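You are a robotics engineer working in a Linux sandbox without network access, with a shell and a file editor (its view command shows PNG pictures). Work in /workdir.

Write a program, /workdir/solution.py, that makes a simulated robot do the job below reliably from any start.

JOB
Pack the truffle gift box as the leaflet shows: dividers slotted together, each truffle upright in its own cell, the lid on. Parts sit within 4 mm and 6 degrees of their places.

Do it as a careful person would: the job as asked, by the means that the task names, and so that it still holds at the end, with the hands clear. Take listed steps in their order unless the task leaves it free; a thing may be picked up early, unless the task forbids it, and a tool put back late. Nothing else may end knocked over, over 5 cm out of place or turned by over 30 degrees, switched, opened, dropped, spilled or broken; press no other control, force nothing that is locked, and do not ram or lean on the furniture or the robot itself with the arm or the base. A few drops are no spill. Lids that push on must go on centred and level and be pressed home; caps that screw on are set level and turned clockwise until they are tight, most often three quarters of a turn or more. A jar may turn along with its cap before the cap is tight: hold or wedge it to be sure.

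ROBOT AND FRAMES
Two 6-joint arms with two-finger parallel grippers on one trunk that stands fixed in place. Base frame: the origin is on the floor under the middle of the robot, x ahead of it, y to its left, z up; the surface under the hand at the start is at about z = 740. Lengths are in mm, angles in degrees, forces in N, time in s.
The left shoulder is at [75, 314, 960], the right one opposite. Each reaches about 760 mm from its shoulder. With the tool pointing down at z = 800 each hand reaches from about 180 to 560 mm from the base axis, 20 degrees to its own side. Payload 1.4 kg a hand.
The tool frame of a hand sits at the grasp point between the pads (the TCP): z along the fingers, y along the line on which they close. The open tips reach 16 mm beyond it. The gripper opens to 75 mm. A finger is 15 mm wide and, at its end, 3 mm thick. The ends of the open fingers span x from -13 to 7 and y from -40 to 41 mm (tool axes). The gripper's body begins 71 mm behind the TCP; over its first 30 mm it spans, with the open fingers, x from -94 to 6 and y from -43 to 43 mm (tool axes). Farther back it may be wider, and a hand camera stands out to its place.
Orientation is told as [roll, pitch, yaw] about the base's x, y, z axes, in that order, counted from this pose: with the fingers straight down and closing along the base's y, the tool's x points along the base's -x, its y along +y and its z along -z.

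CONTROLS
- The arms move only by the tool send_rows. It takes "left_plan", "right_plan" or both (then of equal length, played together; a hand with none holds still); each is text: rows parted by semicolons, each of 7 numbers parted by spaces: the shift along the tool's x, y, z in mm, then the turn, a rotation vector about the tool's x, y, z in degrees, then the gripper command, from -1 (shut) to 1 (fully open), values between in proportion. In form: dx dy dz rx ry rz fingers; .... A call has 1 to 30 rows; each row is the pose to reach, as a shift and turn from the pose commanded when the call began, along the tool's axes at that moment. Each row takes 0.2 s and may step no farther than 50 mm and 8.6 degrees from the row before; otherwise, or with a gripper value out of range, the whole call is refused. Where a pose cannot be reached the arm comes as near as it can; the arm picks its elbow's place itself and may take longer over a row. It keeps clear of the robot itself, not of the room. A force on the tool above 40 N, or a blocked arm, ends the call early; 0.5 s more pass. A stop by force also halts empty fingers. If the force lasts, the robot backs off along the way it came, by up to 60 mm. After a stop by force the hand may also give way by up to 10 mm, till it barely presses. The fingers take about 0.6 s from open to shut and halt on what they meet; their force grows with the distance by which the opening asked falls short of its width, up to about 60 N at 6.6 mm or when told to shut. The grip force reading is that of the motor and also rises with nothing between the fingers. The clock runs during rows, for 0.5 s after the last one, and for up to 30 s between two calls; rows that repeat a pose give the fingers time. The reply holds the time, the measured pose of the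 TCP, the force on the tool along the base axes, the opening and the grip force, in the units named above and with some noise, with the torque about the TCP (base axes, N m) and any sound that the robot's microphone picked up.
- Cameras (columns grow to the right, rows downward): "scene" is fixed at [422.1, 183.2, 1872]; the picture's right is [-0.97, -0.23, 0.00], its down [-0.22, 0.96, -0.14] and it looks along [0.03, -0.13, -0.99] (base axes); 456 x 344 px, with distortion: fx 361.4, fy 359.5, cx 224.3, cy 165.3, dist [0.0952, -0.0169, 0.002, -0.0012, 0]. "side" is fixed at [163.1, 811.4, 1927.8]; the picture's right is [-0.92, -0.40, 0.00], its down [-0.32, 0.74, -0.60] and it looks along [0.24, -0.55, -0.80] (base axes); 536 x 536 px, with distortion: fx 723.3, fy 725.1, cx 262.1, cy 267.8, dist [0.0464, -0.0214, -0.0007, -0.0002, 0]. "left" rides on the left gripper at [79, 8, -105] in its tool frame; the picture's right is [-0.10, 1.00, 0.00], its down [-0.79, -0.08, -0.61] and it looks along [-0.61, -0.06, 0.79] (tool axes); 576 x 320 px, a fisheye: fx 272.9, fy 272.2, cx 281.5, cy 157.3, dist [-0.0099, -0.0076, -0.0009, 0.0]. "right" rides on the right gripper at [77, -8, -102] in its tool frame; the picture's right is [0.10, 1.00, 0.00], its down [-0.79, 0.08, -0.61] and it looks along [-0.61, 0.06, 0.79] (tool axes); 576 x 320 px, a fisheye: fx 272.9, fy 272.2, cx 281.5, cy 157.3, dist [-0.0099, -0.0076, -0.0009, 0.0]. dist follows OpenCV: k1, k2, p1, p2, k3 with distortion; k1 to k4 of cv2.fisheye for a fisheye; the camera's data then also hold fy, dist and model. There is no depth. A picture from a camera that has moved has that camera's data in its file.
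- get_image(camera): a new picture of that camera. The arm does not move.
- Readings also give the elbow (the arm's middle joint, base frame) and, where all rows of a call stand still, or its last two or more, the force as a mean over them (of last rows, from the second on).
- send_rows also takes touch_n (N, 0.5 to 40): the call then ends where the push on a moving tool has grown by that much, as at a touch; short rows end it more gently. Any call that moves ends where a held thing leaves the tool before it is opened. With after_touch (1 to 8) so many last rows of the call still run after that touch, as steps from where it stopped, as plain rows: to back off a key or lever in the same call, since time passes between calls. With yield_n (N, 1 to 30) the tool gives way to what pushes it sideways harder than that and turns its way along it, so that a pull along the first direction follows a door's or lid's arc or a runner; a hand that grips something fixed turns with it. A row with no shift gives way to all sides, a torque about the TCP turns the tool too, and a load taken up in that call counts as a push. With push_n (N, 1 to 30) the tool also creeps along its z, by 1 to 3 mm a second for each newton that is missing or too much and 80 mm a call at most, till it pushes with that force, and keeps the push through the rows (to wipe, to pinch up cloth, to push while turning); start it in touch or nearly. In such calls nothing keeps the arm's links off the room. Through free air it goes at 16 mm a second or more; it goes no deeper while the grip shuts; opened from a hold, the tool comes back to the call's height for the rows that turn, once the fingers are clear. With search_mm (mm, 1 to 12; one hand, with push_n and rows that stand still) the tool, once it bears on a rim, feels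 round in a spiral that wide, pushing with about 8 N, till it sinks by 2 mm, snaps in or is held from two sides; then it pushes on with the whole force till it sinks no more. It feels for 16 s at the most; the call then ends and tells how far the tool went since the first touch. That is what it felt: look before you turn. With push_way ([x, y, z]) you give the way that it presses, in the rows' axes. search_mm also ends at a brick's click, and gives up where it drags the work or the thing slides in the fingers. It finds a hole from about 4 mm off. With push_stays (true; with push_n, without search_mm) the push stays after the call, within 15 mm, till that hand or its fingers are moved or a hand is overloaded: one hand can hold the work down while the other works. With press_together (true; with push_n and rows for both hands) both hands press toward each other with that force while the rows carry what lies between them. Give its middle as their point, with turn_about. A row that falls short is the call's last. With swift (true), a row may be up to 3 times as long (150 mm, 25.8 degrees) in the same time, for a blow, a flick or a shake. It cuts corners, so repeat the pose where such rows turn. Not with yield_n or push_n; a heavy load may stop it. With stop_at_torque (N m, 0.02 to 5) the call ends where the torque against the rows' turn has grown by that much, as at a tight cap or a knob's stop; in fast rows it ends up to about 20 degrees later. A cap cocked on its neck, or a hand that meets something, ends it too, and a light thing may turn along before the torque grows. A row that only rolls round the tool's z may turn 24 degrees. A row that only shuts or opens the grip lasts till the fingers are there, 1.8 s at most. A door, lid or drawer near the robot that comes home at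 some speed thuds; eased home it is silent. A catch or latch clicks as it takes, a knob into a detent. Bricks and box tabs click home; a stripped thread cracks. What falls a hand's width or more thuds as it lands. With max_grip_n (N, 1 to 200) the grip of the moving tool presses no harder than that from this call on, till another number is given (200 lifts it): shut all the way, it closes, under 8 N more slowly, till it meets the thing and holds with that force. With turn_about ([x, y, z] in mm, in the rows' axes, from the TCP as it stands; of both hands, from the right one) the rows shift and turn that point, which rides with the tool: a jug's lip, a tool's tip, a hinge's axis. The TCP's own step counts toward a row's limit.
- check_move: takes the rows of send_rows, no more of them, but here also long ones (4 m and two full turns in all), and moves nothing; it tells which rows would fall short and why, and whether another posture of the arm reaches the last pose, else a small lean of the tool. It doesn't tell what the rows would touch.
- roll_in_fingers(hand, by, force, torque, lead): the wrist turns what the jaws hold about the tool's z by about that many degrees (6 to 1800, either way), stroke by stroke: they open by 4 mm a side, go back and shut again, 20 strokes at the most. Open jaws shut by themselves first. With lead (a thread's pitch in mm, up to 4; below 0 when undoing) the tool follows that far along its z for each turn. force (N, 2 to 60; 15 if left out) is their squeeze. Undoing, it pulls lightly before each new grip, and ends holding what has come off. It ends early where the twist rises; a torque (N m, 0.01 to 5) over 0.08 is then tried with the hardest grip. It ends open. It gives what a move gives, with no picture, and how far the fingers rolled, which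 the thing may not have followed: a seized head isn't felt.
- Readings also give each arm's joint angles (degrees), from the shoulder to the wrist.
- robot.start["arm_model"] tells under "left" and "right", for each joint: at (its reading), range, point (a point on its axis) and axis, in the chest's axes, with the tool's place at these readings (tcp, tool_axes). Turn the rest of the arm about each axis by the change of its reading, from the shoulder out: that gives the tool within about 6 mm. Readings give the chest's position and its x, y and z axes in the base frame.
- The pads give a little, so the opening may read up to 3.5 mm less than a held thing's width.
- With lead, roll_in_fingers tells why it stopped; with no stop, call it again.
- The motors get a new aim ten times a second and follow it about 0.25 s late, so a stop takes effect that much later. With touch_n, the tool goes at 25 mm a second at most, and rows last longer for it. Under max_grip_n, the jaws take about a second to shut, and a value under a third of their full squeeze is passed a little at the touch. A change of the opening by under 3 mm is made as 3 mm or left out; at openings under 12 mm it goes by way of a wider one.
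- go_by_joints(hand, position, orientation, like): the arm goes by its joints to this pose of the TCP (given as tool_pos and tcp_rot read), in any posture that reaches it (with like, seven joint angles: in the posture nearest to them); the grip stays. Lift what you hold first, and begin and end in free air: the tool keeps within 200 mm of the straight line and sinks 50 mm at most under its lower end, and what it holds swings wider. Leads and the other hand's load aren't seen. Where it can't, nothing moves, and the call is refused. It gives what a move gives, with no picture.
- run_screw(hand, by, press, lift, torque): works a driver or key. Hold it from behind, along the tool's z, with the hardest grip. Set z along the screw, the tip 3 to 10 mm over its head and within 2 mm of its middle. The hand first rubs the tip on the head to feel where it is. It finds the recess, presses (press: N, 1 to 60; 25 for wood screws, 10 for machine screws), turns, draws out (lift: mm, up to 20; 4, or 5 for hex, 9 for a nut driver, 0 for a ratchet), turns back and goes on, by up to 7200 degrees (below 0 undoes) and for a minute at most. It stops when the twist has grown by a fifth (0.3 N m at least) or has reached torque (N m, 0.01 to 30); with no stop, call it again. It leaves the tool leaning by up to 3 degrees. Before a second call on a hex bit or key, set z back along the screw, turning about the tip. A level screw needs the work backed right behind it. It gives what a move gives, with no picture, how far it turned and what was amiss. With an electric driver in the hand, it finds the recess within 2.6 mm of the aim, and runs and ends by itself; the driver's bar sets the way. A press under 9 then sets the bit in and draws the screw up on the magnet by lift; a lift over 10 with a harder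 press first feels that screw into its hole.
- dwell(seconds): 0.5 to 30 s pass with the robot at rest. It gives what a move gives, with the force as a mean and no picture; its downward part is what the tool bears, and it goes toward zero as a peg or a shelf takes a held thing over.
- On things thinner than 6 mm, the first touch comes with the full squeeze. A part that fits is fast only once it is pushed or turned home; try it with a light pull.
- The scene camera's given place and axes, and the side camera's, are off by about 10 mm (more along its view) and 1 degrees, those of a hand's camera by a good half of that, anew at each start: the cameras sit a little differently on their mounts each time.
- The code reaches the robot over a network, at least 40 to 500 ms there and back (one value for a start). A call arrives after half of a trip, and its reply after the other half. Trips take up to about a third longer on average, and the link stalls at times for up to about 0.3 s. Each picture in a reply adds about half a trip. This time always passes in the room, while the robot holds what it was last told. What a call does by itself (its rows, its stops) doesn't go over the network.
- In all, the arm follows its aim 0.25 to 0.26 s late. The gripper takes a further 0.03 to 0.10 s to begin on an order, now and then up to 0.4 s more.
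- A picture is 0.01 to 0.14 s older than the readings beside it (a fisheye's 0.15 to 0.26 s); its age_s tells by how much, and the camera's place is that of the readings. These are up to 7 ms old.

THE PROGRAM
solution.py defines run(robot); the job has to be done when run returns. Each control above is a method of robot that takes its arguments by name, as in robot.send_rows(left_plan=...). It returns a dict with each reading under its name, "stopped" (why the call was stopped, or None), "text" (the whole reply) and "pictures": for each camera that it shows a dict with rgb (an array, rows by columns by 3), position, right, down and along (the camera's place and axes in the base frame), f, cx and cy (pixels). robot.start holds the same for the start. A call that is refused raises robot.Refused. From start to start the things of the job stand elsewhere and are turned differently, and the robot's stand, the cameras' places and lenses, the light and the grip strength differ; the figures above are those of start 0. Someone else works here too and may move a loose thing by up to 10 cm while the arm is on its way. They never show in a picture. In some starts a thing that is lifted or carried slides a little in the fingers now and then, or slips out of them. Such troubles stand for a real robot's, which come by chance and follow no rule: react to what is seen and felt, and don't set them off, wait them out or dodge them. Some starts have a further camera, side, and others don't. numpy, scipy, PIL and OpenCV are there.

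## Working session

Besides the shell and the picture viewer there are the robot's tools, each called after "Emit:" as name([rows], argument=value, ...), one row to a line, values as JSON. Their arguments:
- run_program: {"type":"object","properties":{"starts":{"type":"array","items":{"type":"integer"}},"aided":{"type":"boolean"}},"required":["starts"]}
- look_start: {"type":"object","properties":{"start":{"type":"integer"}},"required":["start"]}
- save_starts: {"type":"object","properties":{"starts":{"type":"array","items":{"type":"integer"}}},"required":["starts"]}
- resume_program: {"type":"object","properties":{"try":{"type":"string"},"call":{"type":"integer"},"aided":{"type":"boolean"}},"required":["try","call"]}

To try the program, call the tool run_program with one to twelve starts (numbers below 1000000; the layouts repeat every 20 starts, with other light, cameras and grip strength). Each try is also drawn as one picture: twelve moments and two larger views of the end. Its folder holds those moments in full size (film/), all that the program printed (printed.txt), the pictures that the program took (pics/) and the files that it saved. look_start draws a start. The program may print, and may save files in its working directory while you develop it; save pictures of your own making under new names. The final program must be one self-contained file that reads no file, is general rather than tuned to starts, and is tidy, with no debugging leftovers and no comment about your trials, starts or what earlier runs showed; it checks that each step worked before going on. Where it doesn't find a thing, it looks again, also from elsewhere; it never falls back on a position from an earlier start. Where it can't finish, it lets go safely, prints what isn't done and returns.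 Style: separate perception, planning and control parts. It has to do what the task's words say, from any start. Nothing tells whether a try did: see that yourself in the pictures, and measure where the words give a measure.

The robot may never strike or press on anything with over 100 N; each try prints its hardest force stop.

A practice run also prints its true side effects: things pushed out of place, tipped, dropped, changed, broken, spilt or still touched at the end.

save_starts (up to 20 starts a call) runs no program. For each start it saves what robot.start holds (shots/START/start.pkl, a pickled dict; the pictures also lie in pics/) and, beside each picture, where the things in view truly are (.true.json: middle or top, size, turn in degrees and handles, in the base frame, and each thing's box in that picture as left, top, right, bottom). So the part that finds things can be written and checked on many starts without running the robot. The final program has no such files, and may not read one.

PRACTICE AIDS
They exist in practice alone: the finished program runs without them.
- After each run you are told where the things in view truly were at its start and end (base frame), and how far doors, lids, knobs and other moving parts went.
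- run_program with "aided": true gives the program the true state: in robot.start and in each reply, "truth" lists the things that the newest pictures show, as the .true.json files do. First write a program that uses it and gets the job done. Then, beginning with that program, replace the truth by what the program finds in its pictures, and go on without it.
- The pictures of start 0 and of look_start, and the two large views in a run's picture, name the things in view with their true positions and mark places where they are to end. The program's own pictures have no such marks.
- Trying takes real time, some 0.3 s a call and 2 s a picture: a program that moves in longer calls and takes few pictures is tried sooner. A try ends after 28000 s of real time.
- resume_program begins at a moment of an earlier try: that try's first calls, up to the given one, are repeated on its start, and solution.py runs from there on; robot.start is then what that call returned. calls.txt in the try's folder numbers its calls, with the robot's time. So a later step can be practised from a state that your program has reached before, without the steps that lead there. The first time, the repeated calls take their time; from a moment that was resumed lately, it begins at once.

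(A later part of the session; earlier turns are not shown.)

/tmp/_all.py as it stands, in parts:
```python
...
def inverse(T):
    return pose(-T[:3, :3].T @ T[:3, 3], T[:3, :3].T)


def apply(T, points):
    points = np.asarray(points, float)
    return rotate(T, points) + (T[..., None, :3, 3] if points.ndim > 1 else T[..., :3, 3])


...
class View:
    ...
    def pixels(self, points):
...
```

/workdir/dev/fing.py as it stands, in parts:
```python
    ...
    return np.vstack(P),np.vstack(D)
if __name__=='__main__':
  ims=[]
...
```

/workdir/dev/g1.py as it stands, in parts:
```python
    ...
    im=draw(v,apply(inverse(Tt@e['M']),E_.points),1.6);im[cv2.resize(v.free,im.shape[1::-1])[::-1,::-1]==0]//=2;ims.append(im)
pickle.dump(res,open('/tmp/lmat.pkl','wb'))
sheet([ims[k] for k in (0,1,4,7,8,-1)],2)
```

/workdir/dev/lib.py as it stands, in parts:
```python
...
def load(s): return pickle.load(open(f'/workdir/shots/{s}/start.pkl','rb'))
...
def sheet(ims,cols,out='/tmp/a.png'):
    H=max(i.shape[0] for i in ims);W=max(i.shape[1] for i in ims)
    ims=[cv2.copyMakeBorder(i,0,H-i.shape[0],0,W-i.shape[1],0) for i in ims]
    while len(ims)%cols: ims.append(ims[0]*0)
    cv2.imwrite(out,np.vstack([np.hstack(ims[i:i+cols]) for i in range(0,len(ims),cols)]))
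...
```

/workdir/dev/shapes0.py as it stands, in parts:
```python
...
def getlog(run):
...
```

View /tmp/a.png

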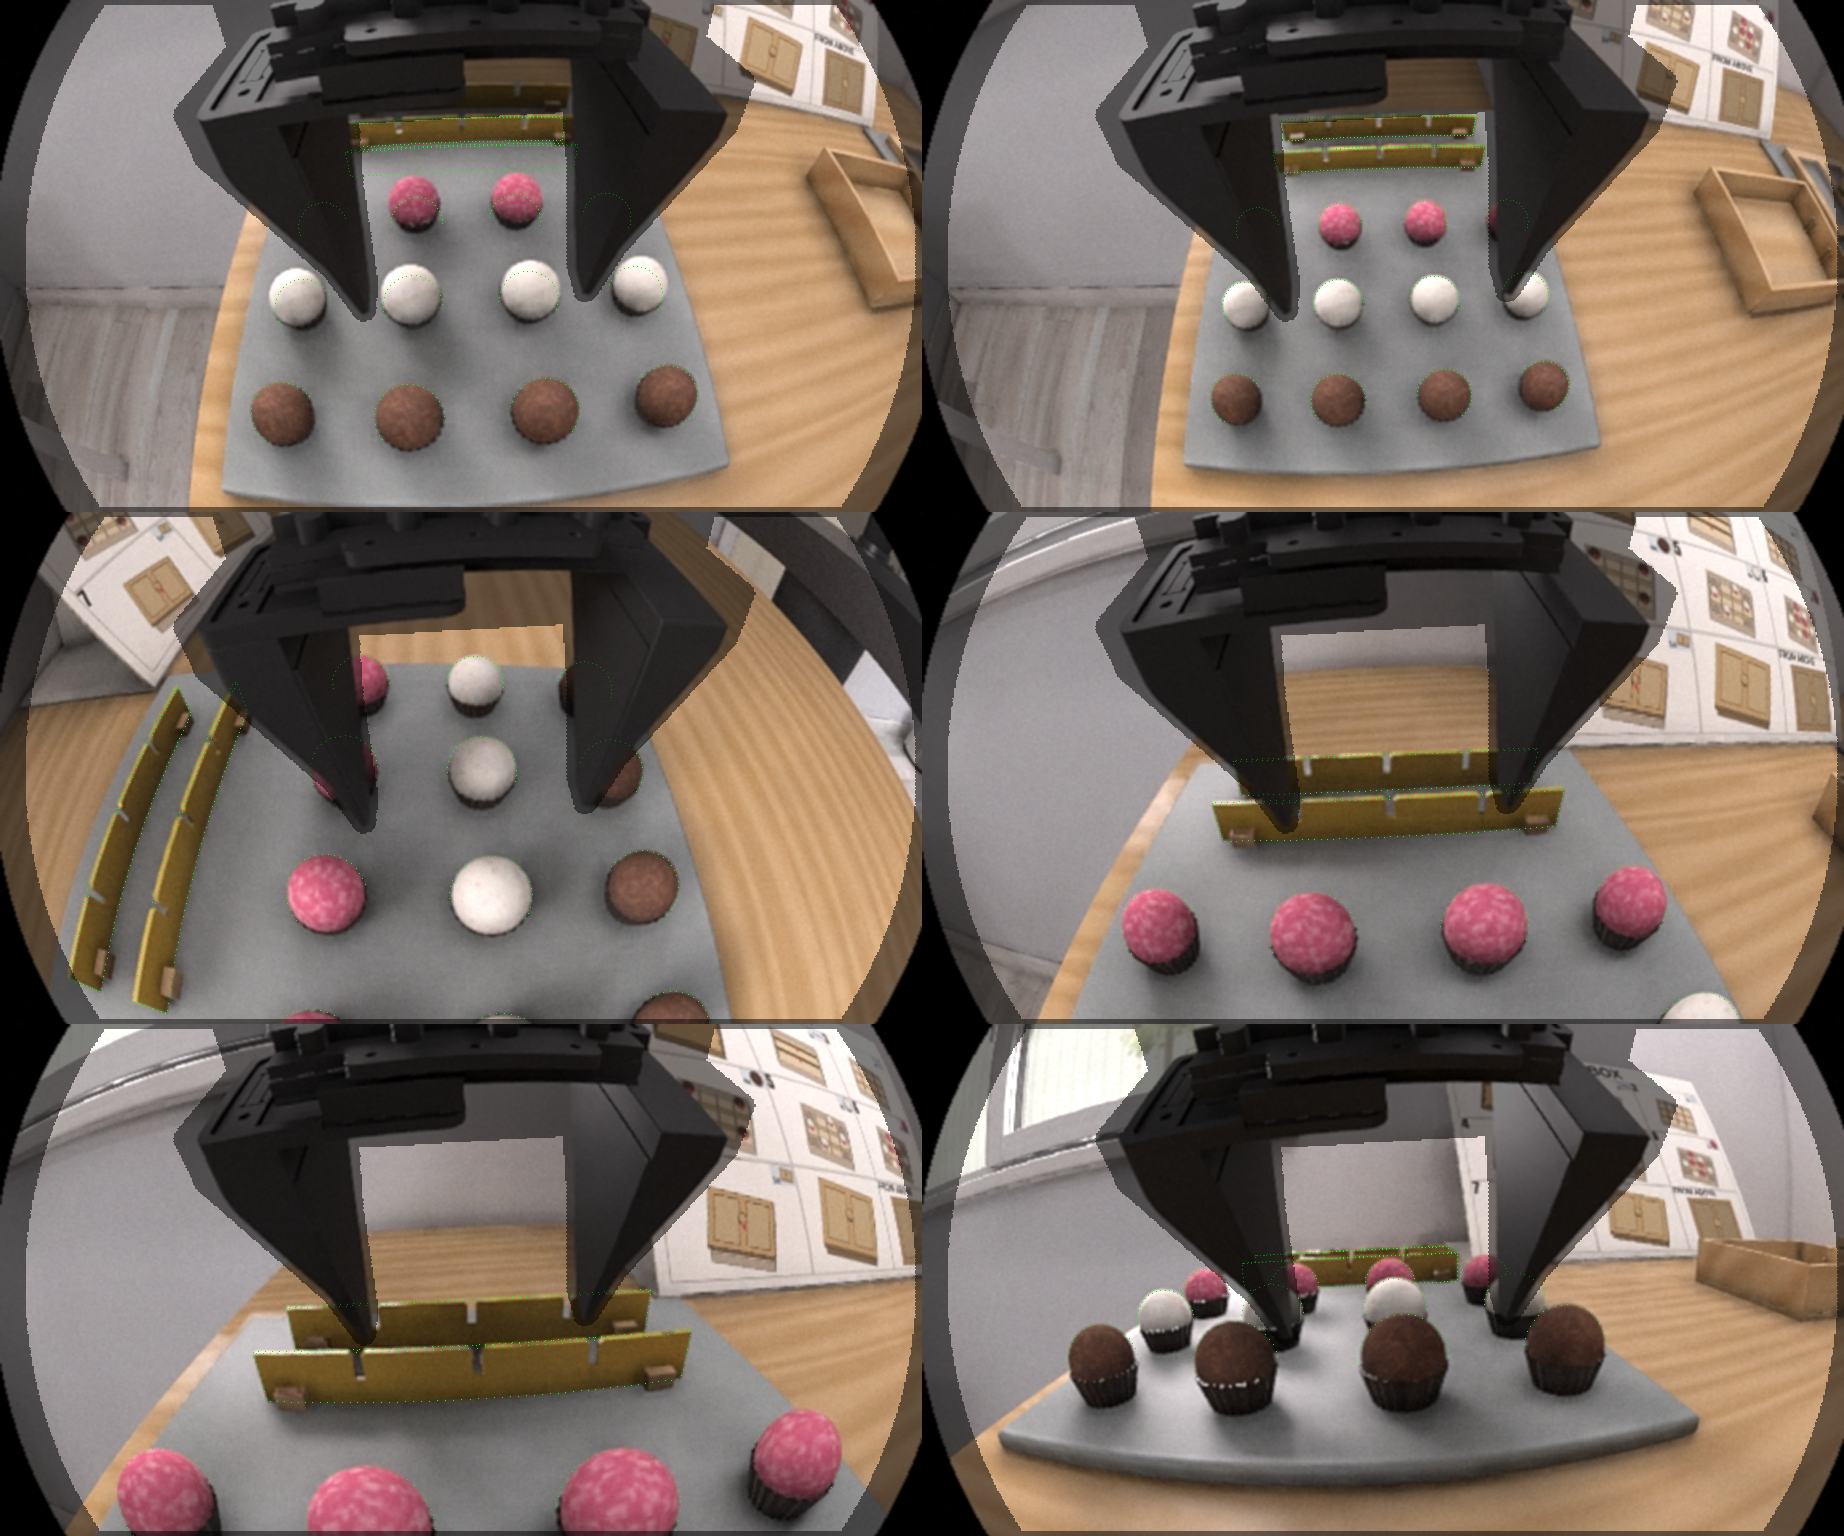

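```bash
cd /workdir; cat > dev/g2.py <<'E'
from shapes0 import *
L,M=getlog('003')
res=dict(pickle.load(open('/tmp/lmat.pkl','rb')))
def ortho(v,C,o,u,w,nu,nw):
    a,b=np.meshgrid(np.arange(nu),np.arange(nw));P=np.asarray(o)+a[...,None]*np.asarray(u)+b[...,None]*np.asarray(w)
    uv=v.pixels(apply(inverse(C),P.reshape(-1,3))).reshape(nw,nu,2).astype(np.float32)
    return cv2.remap(v.rgb[...,::-1].copy(),uv[...,0],uv[...,1],cv2.INTER_CUBIC)
def grid(im,o,sc,step,flip=(1,1)):
    im=im.copy()
    for k in range(2):
        n=im.shape[1-k]
        for val in np.arange(np.ceil(min(o[k],o[k]+flip[k]*n*sc)/step)*step,max(o[k],o[k]+flip[k]*n*sc),step):
            p=int(round((val-o[k])/sc*flip[k]))
            if k==0: im[::6,min(p,n-1)]=(0,255,0);cv2.putText(im,'%g'%val,(p+2,12),0,.4,(0,255,255))
            else: im[min(p,n-1),::6]=(0,255,0);cv2.putText(im,'%g'%val,(2,p-2),0,.4,(0,255,255))
    return im
if __name__=='__main__':
  ims=[]
  for i in (8,11):
    e=L[i];ims.append(grid(ortho(e['view'],res[i]@e['M'],[400,500,748],[.4,0,0],[0,-.4,0],900,750),(400,500),.4,20,(1,-1)))
  sheet(ims,2,'/tmp/a.png')
  e=L[15];a=grid(ortho(e['view'],res[15]@e['M'],[657,440,780],[0,-.1,0],[0,0,-.1],1800,400),(440,780),.1,5,(-1,-1))
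  e=L[24];b=grid(ortho(e['view'],res[24]@e['M'],[468,410,785],[0,-.1,0],[0,0,-.1],1800,500),(410,785),.1,5,(-1,-1))
  sheet([a,b],1,'/tmp/b.png')
E
cd dev; python3 g2.py
```

```text
left [ 0.18 -1.04  8.2  -0.57 -0.75 -0.3 ] 0.998046875 [0.27 0.32 0.23 0.16 0.11 0.09]
right [ 5.41  2.63 14.34  0.07 -0.26 -0.12] 1.0 [0.28 0.34 0.25 0.17 0.11 0.09]
```

View /tmp/a.png

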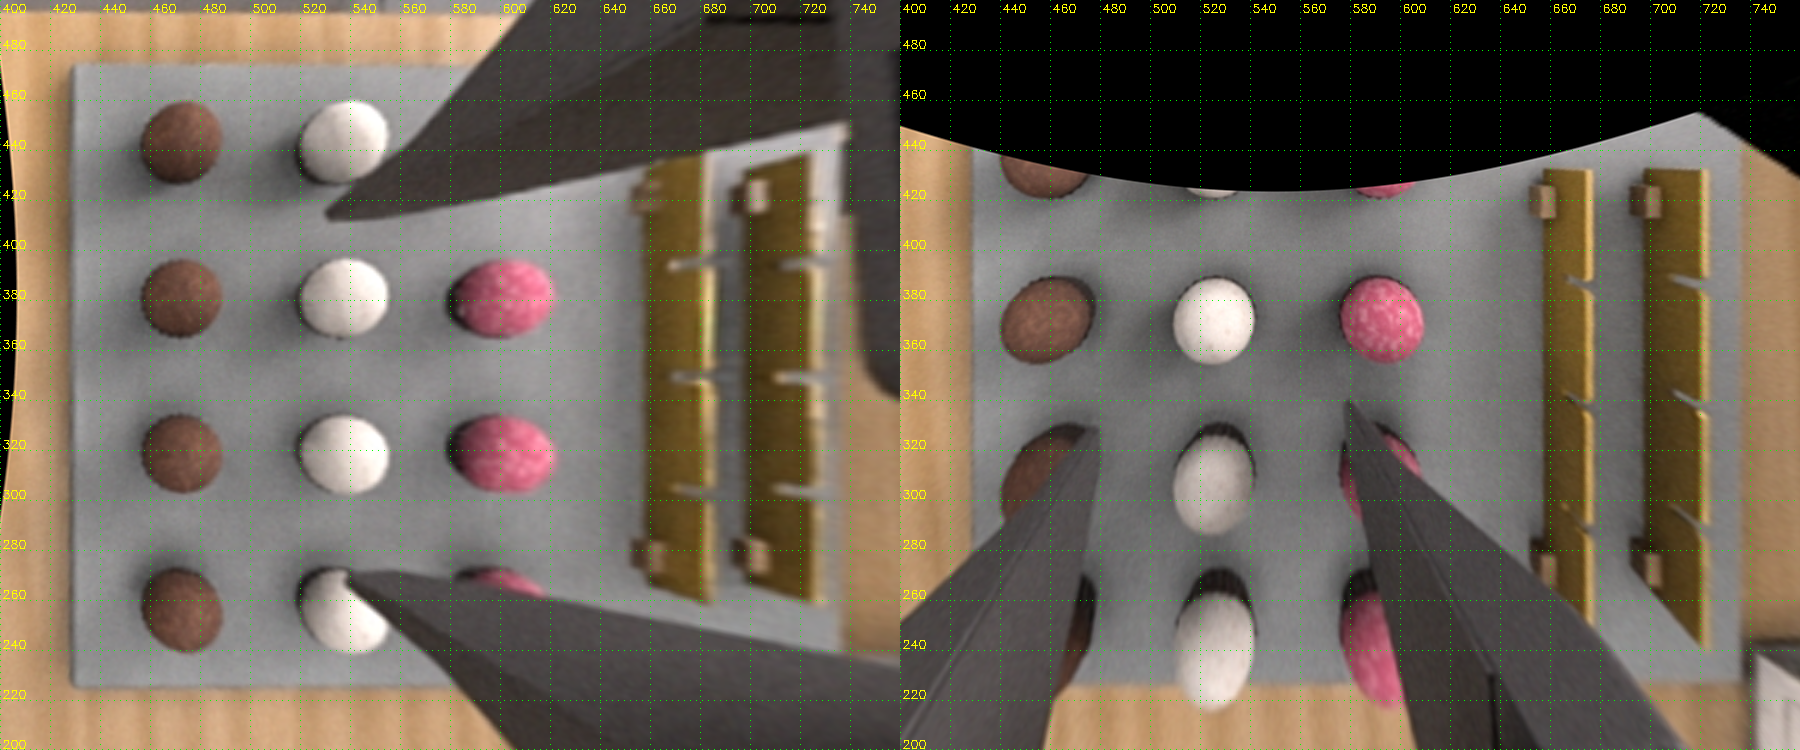

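View /tmp/b.png

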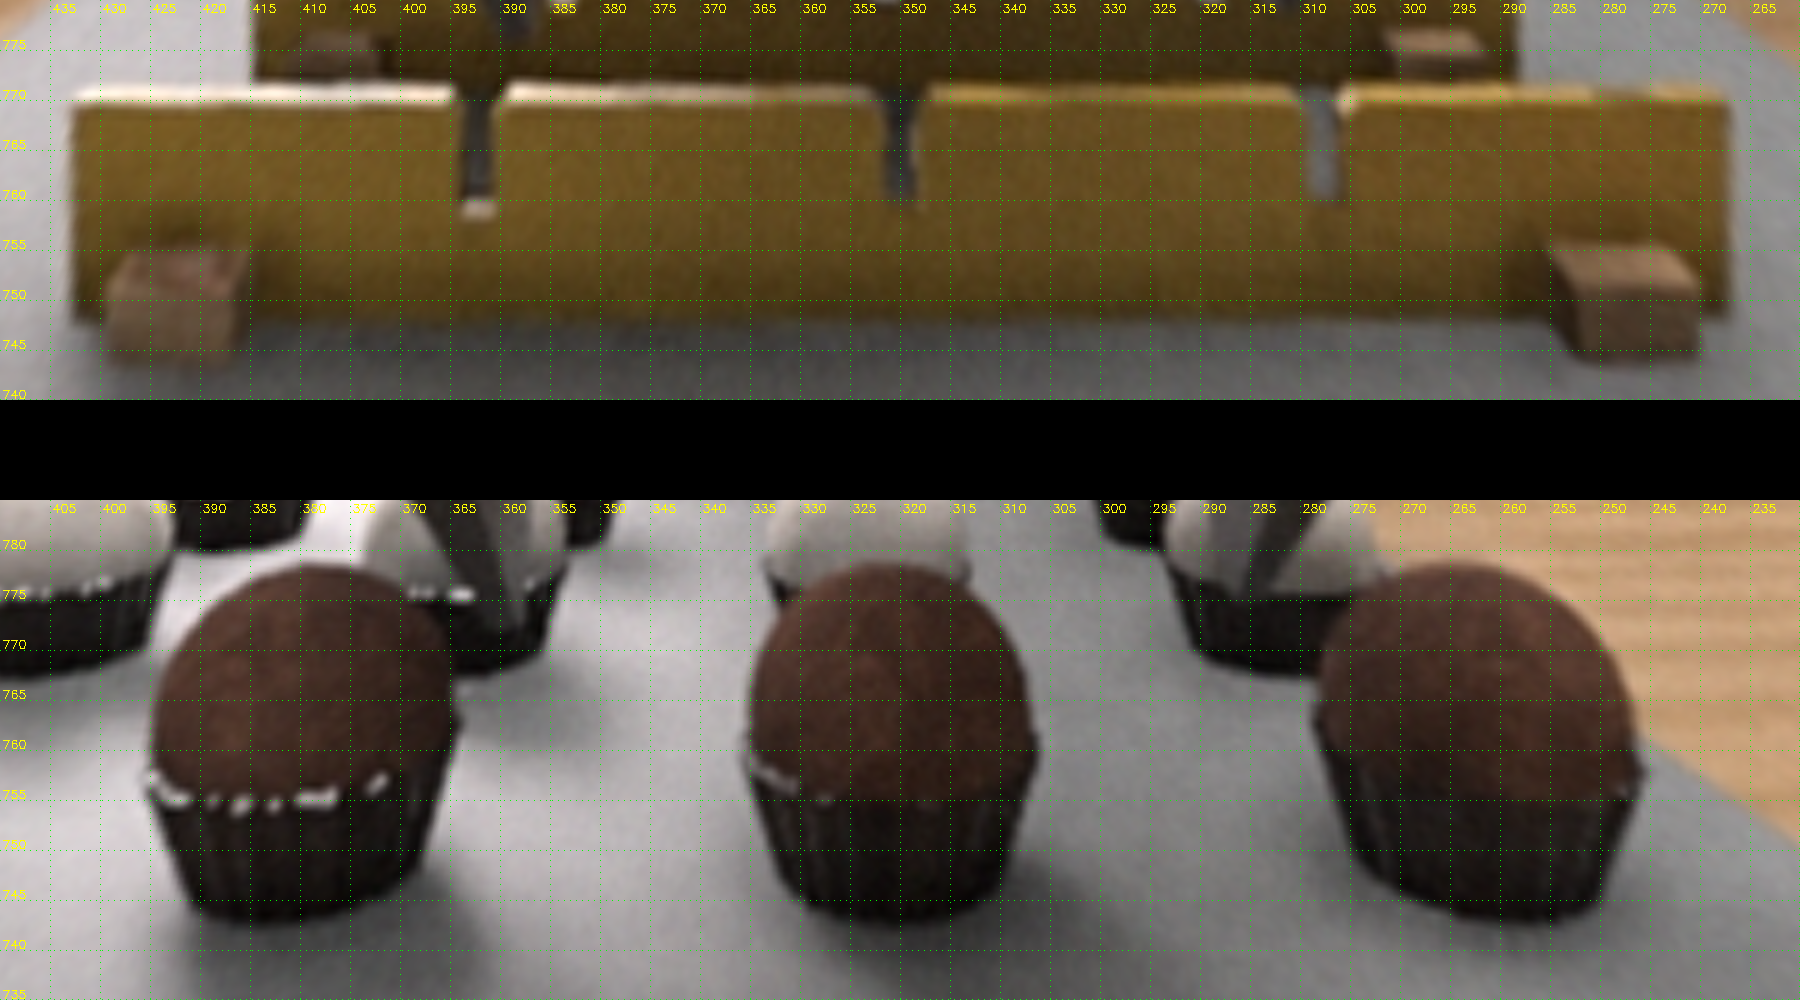

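```bash
cd /workdir; ls; ls dev src runs; cat src/10_geom.py src/30_view.py src/35_fit.py
```

```text
dev
pics
runs
shots
solution.py
src
start0
dev:
base.py
cam.py
crop.py
e1.py
e2.py
fing.py
fing2.py
g1.py
g2.py
kin0.py
lib.py
mont.py
shapes0.py
t1.py
t2.py
truth.py

runs:
002_start0
003_start0

src:
10_geom.py
30_view.py
35_fit.py
import numpy as np
import cv2
from scipy.spatial.transform import Rotation


# ======================================================================
# Geometry: poses are 4 x 4 matrices, lengths mm, angles degrees
# ======================================================================

FINGERS_DOWN = np.diag([-1.0, 1.0, -1.0])


def rot(vector):
    return Rotation.from_rotvec(np.radians(vector)).as_matrix()


def rot_vector(R):
    return np.degrees(Rotation.from_matrix(R).as_rotvec())


def pose(position=(0, 0, 0), R=np.eye(3)):
    T = np.zeros(np.broadcast_shapes(np.shape(position)[:-1], np.shape(R)[:-2]) + (4, 4))
    T[..., :3, :3] = R
    T[..., :3, 3] = position
    T[..., 3, 3] = 1
    return T


def shift(x=0.0, y=0.0, z=0.0):
    return pose((x, y, z))


def turn(x=0.0, y=0.0, z=0.0):
    return pose(R=rot([x, y, z]))


def twist(x):
    """The pose (or poses) for a shift and a rotation vector, six numbers in all."""
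    return pose(x[..., :3], rot(x[..., 3:6]))


def untwist(T):
    return np.concatenate([T[:3, 3], rot_vector(T[:3, :3])])


def inverse(T):
    return pose(-T[:3, :3].T @ T[:3, 3], T[:3, :3].T)


def apply(T, points):
    points = np.asarray(points, float)
    return rotate(T, points) + (T[..., None, :3, 3] if points.ndim > 1 else T[..., :3, 3])


def rotate(T, vectors):
    return vectors @ np.swapaxes(T[..., :3, :3], -1, -2)


def unit(v):
    return v / np.maximum(np.linalg.norm(v, axis=-1, keepdims=True), 1e-9)


def wrap(angle, period=360.0):
    return (angle + period / 2) % period - period / 2


def heading(T):
    """The direction of the pose's x axis on the table."""
    return np.degrees(np.arctan2(T[1, 0], T[0, 0]))


def tilt(T):
    """The angle between the pose's z axis and the vertical."""
    return np.degrees(np.arccos(np.clip(T[2, 2], -1, 1)))


def flat_pose(x, y, z, yaw):
    return pose((x, y, z), rot([0, 0, yaw]))


def tool_pose(position, yaw=0.0, pitch=0.0, roll=0.0):
    """A tool pose whose camera looks along yaw.

    Pitch leans the fingertips away from the camera, roll to its left.
    """
    R = rot([0, 0, yaw]) @ rot([0, -pitch, 0]) @ rot([roll, 0, 0])
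    return pose(position, R @ FINGERS_DOWN)


class View:
    """One picture with its lens; points are given in the camera's frame."""

    BINS = 12

    def __init__(self, picture):
        self.rgb = np.asarray(picture["rgb"])
        self.height, self.width = self.rgb.shape[:2]
        self.focal = np.array([picture["f"], picture.get("fy", picture["f"])])
        self.centre = np.array([picture["cx"], picture["cy"]])
        self.dist = np.concatenate([np.asarray(picture.get("dist", []), float), np.zeros(5)])
        self.fisheye = picture.get("model") == "fisheye"
        axes = np.array([picture["right"], picture["down"], picture["along"]]).T
        self.pose = pose(picture["position"], Rotation.from_matrix(axes).as_matrix())
        self.image = cv2.GaussianBlur(self.rgb.astype(np.float32), (0, 0), 0.6)
        self.free = np.zeros(self.rgb.shape[:2], np.uint8)
        self.free[3:-3, 3:-3] = 1
        if self.fisheye:
            rows, columns = np.mgrid[:self.height, :self.width]
            self.free[np.hypot(columns - self.centre[0], rows - self.centre[1]) > 1.02 * self.focal[0]] = 0
        self._responses = {}

    def _distort(self, x, y):
        k = self.dist
        r2 = x * x + y * y
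        if self.fisheye:
            gain = 1 + r2 * (k[0] + r2 * (k[1] + r2 * (k[2] + r2 * k[3])))
            return x * gain, y * gain
        r2 = np.minimum(r2, 1.5)
        gain = 1 + r2 * (k[0] + r2 * (k[1] + r2 * k[4]))
        return (x * gain + 2 * k[2] * x * y + k[3] * (r2 + 2 * x * x),
                y * gain + k[2] * (r2 + 2 * y * y) + 2 * k[3] * x * y)

    def pixels(self, points):
        x, y, z = points[..., 0], points[..., 1], points[..., 2]
        if self.fisheye:
            r = np.maximum(np.hypot(x, y), 1e-6)
            scale = np.minimum(np.arctan2(r, z), 1.6) / r
        else:
            scale = 1 / np.maximum(z, 1.0)
        return np.stack(self._distort(x * scale, y * scale), -1) * self.focal + self.centre

    def rays(self, pixels):
        goal = (np.asarray(pixels, float) - self.centre) / self.focal
        p = goal.copy()
        for _ in range(8):
            p += goal - np.stack(self._distort(p[..., 0], p[..., 1]), -1)
        if not self.fisheye:
            return unit(np.concatenate([p, np.ones_like(p[..., :1])], -1))
        angle = np.linalg.norm(p, axis=-1, keepdims=True)
        return np.concatenate([unit(p) * np.sin(angle), np.cos(angle)], -1)

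    def outline(self, points, tangents):
        """The pixels of edge points and the edges' normals in the picture."""
        at = self.pixels(points)
        along = unit(self.pixels(points + 0.5 * tangents) - at)
        return at, np.stack([-along[..., 1], along[..., 0]], -1)

    def _indices(self, at):
        return (np.clip(np.rint(at[..., 1]).astype(int), 0, self.height - 1),
                np.clip(np.rint(at[..., 0]).astype(int), 0, self.width - 1))

    def shows(self, at):
        return self.free[self._indices(at)] > 0

    def hide(self, corners, margin):
        """Leaves the convex hull of these points out of all later searches."""
        hull = cv2.convexHull(np.rint(self.pixels(corners)).astype(np.int32))
        cv2.fillConvexPoly(self.free, hull, 0)
        cv2.polylines(self.free, [hull], True, 0, 2 * margin + 1)
        self._responses = {}

    def colours(self, at):
        flat = np.asarray(at, np.float32).reshape(-1, at.shape[-2], 2)
        found = cv2.remap(self.image, flat, None, cv2.INTER_LINEAR, borderMode=cv2.BORDER_REPLICATE)
        return found.reshape(at.shape[:-1] + (3,))

    def edge_response(self, at, normals, spread):
        """How clearly an edge with this normal passes within some pixels of each place, 0 to 1."""
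        if spread not in self._responses:
            self._responses[spread] = self._response_maps(spread)
        angle = np.arctan2(normals[..., 1], normals[..., 0])
        bins = np.rint(angle * self.BINS / np.pi).astype(int) % self.BINS
        return self._responses[spread][(bins,) + self._indices(at)]

    def _response_maps(self, spread):
        if 0 not in self._responses:
            smooth = cv2.GaussianBlur(self.image, (0, 0), 0.8)
            level = cv2.GaussianBlur(smooth.mean(2), (0, 0), 2)[..., None] + 25
            gx = cv2.Sobel(smooth, -1, 1, 0, scale=1 / 8) / level
            gy = cv2.Sobel(smooth, -1, 0, 1, scale=1 / 8) / level
            xx, xy, yy = (gx * gx).sum(2), (gx * gy).sum(2), (gy * gy).sum(2)
            strength = np.sqrt(xx + yy)
            strength = strength ** 2 / (strength ** 2 + 0.045 ** 2)
            direction = 0.5 * np.arctan2(2 * xy, xx - yy)
            self._responses[0] = np.array(
                [strength * np.cos(direction - i * np.pi / self.BINS) ** 16 * self.free
                 for i in range(self.BINS)], np.float32)
        if spread == 0:
            return self._responses[0]
        disc = cv2.getStructuringElement(cv2.MORPH_ELLIPSE, (2 * (spread // 2) + 1,) * 2)
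        return np.array([cv2.GaussianBlur(cv2.dilate(m, disc), (0, 0), 0.6 * spread)
                         for m in self._responses[0]])

    def edges_near(self, at, normals, reach, count=4):
        """The offsets along the normals and the strengths of the clearest edges within reach."""
        steps = np.arange(-reach - 1.5, reach + 1.6, 0.5)
        line = at[:, None] + steps[:, None] * normals[:, None]
        along = np.stack([normals[:, 1], -normals[:, 0]], -1)[:, None]
        profile = sum(self.colours(line + d * along) for d in (-2, -1, 0, 1, 2)) / 5
        slope = np.linalg.norm(profile[:, 4:] + profile[:, 3:-1] - profile[:, 1:-3] - profile[:, :-4], axis=2)
        slope /= 3 * (profile.mean((1, 2))[:, None] + 25)
        before, here, after = slope[:, :-2], slope[:, 1:-1], slope[:, 2:]
        peak = (here > before) & (here >= after) & self.shows(line[:, 3:-3])
        offsets = steps[3:-3] + 0.25 * (after - before) / np.maximum(2 * here - before - after, 1e-9)
        strength = np.where(peak, here, 0.0)
        best = np.argsort(-strength, 1)[:, :count]
        strength = np.take_along_axis(strength, best, 1)
        return np.where(strength > 0, np.take_along_axis(offsets, best, 1), 0.0), strength


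class Edges:
    """Sample points on a thing's edges, with the edges' directions."""

    def __init__(self, points=(), tangents=()):
        self.points = np.reshape(np.asarray(points, float), (-1, 3))
        self.tangents = np.reshape(np.asarray(tangents, float), (-1, 3))

    @staticmethod
    def along(polylines, spacing):
        edges = Edges()
        for line in polylines:
            line = np.asarray(line, float)
            for a, b in zip(line[:-1], line[1:]):
                count = max(1, int(round(np.linalg.norm(b - a) / spacing)))
                shares = (np.arange(count)[:, None] + 0.5) / count
                edges += Edges(a + shares * (b - a), np.tile(unit(b - a), (count, 1)))
        return edges

    def __add__(self, other):
        return Edges(np.vstack([self.points, other.points]), np.vstack([self.tangents, other.tangents]))

    def __getitem__(self, chosen):
        return Edges(self.points[chosen], self.tangents[chosen])

    def __len__(self):
        return len(self.points)

    def moved(self, T):
        return Edges(apply(T, self.points), rotate(T, self.tangents))


class Fit:
    """Fits parameters so that modelled edges fall on the edges in pictures.

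    A sight is (view, edges, placer): placer(x) gives the edges' pose in the
    view's camera frame. spread holds the prior standard deviations of x round zero.
    """

    def __init__(self, sights, spread):
        self.sights = list(sights)
        self.spread = np.asarray(spread, float)
        self.x = np.zeros(len(self.spread))
        self.covariance = np.diag(self.spread ** 2)
        self.shown = self.matched = [np.zeros(0, bool) for _ in self.sights]

    def _outlines(self, x, stride=1):
        outlines = []
        for view, edges, placer in self.sights:
            T = placer(x)
            outlines.append(view.outline(apply(T, edges.points[::stride]), rotate(T, edges.tangents[::stride])))
        return outlines

    def _jacobian(self, at, normals):
        nudged = self.x + 0.01 * np.eye(len(self.x))
        pixels = np.concatenate([view.pixels(apply(placer(nudged), edges.points))
                                 for view, edges, placer in self.sights], 1)
        return ((pixels - at) * normals).sum(2).T / 0.01

    def _score(self, xs, blur, stride):
        responses = [view.edge_response(at, normals, blur)
                     for (view, _, _), (at, normals) in zip(self.sights, self._outlines(xs, stride))]
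        return np.concatenate(responses, -1).mean(-1) - 0.002 * ((xs / self.spread) ** 2).sum(-1)

    def search(self, draws=2500, blurs=(10, 6, 4, 2), finalists=5):
        """Finds the parameters from afar: random draws that narrow in, then a fit of the best."""
        random = np.random.default_rng(0)
        stride = max(1, sum(len(edges) for _, edges, _ in self.sights) // 130)
        xs = random.normal(size=(draws, len(self.x))) * self.spread * 1.2
        xs[0] = self.x
        at, normals = (np.vstack(part) for part in zip(*self._outlines(self.x)))
        jacobian = self._jacobian(at, normals)
        stiffness = jacobian.T @ jacobian / len(at)
        for blur in blurs:
            best = xs[np.argsort(-self._score(xs, blur, stride))[:draws // 50]]
            steps = np.linalg.inv(stiffness * 9 / blur ** 2 + np.diag(6 / self.spread ** 2))
            xs = np.repeat(best, 30, 0)
            xs = np.vstack([best, xs + random.normal(size=xs.shape) @ np.linalg.cholesky(steps).T])
        xs = xs[np.argsort(-self._score(xs, blurs[-1], stride))]
        results = []
        for _ in range(finalists):
            self.x = xs[0]
            self.refine((4, 2.5, 2))
            results.append((self.weights.sum() - 0.5 * ((self.x / self.spread) ** 2).sum(), self.x))
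            away = xs - xs[0]
            xs = xs[((away @ stiffness) * away).sum(1) > 2.5 ** 2]
            if not len(xs):
                break
        self.x = max(results, key=lambda result: result[0])[1]
        return self.refine((2, 2))

    def refine(self, reaches=(6, 4, 2.5, 2)):
        for reach in reaches:
            self._step(reach)
        return self

    def _step(self, reach):
        views = [view for view, _, _ in self.sights]
        outlines = self._outlines(self.x)
        self.shown = [view.shows(at) for view, (at, _) in zip(views, outlines)]
        found = [view.edges_near(at, normals, reach) for view, (at, normals) in zip(views, outlines)]
        at, normals = (np.vstack(part) for part in zip(*outlines))
        offsets, strengths = (np.vstack(part) for part in zip(*found))
        clear = strengths ** 2 / (strengths ** 2 + 0.04 ** 2) * np.concatenate(self.shown)[:, None]
        jacobian = self._jacobian(at, normals)
        prior = np.diag(self.spread ** -2.0)
        step = np.zeros(len(self.x))
        rows = np.arange(len(at))
        for width in np.geomspace(0.6 * reach, max(0.25 * reach, 0.8), 5):
            misses = offsets - (jacobian @ step)[:, None]
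            weights = clear / (1 + (misses / width) ** 2) ** 2
            chosen = weights.argmax(1)
            weight = weights[rows, chosen] / max(width, 1.0) ** 2
            information = jacobian.T @ (jacobian * weight[:, None]) + prior
            step = np.linalg.solve(information, jacobian.T @ (weight * offsets[rows, chosen]) - prior @ self.x)
        self.x = self.x + step
        self.covariance = np.linalg.inv(information)
        self.misses = offsets[rows, chosen] - jacobian @ step
        self.weights = weights[rows, chosen]
        good = (np.abs(self.misses) < 1.0) & (clear[rows, chosen] > 0.25)
        self.matched = np.split(good, np.cumsum([len(s) for s in self.shown])[:-1])

    @property
    def support(self):
        """The share of the visible model edges that the pictures confirm."""
        return sum(m.sum() for m in self.matched) / max(1, sum(s.sum() for s in self.shown))

    @property
    def deviation(self):
        return np.sqrt(np.diag(self.covariance))
```

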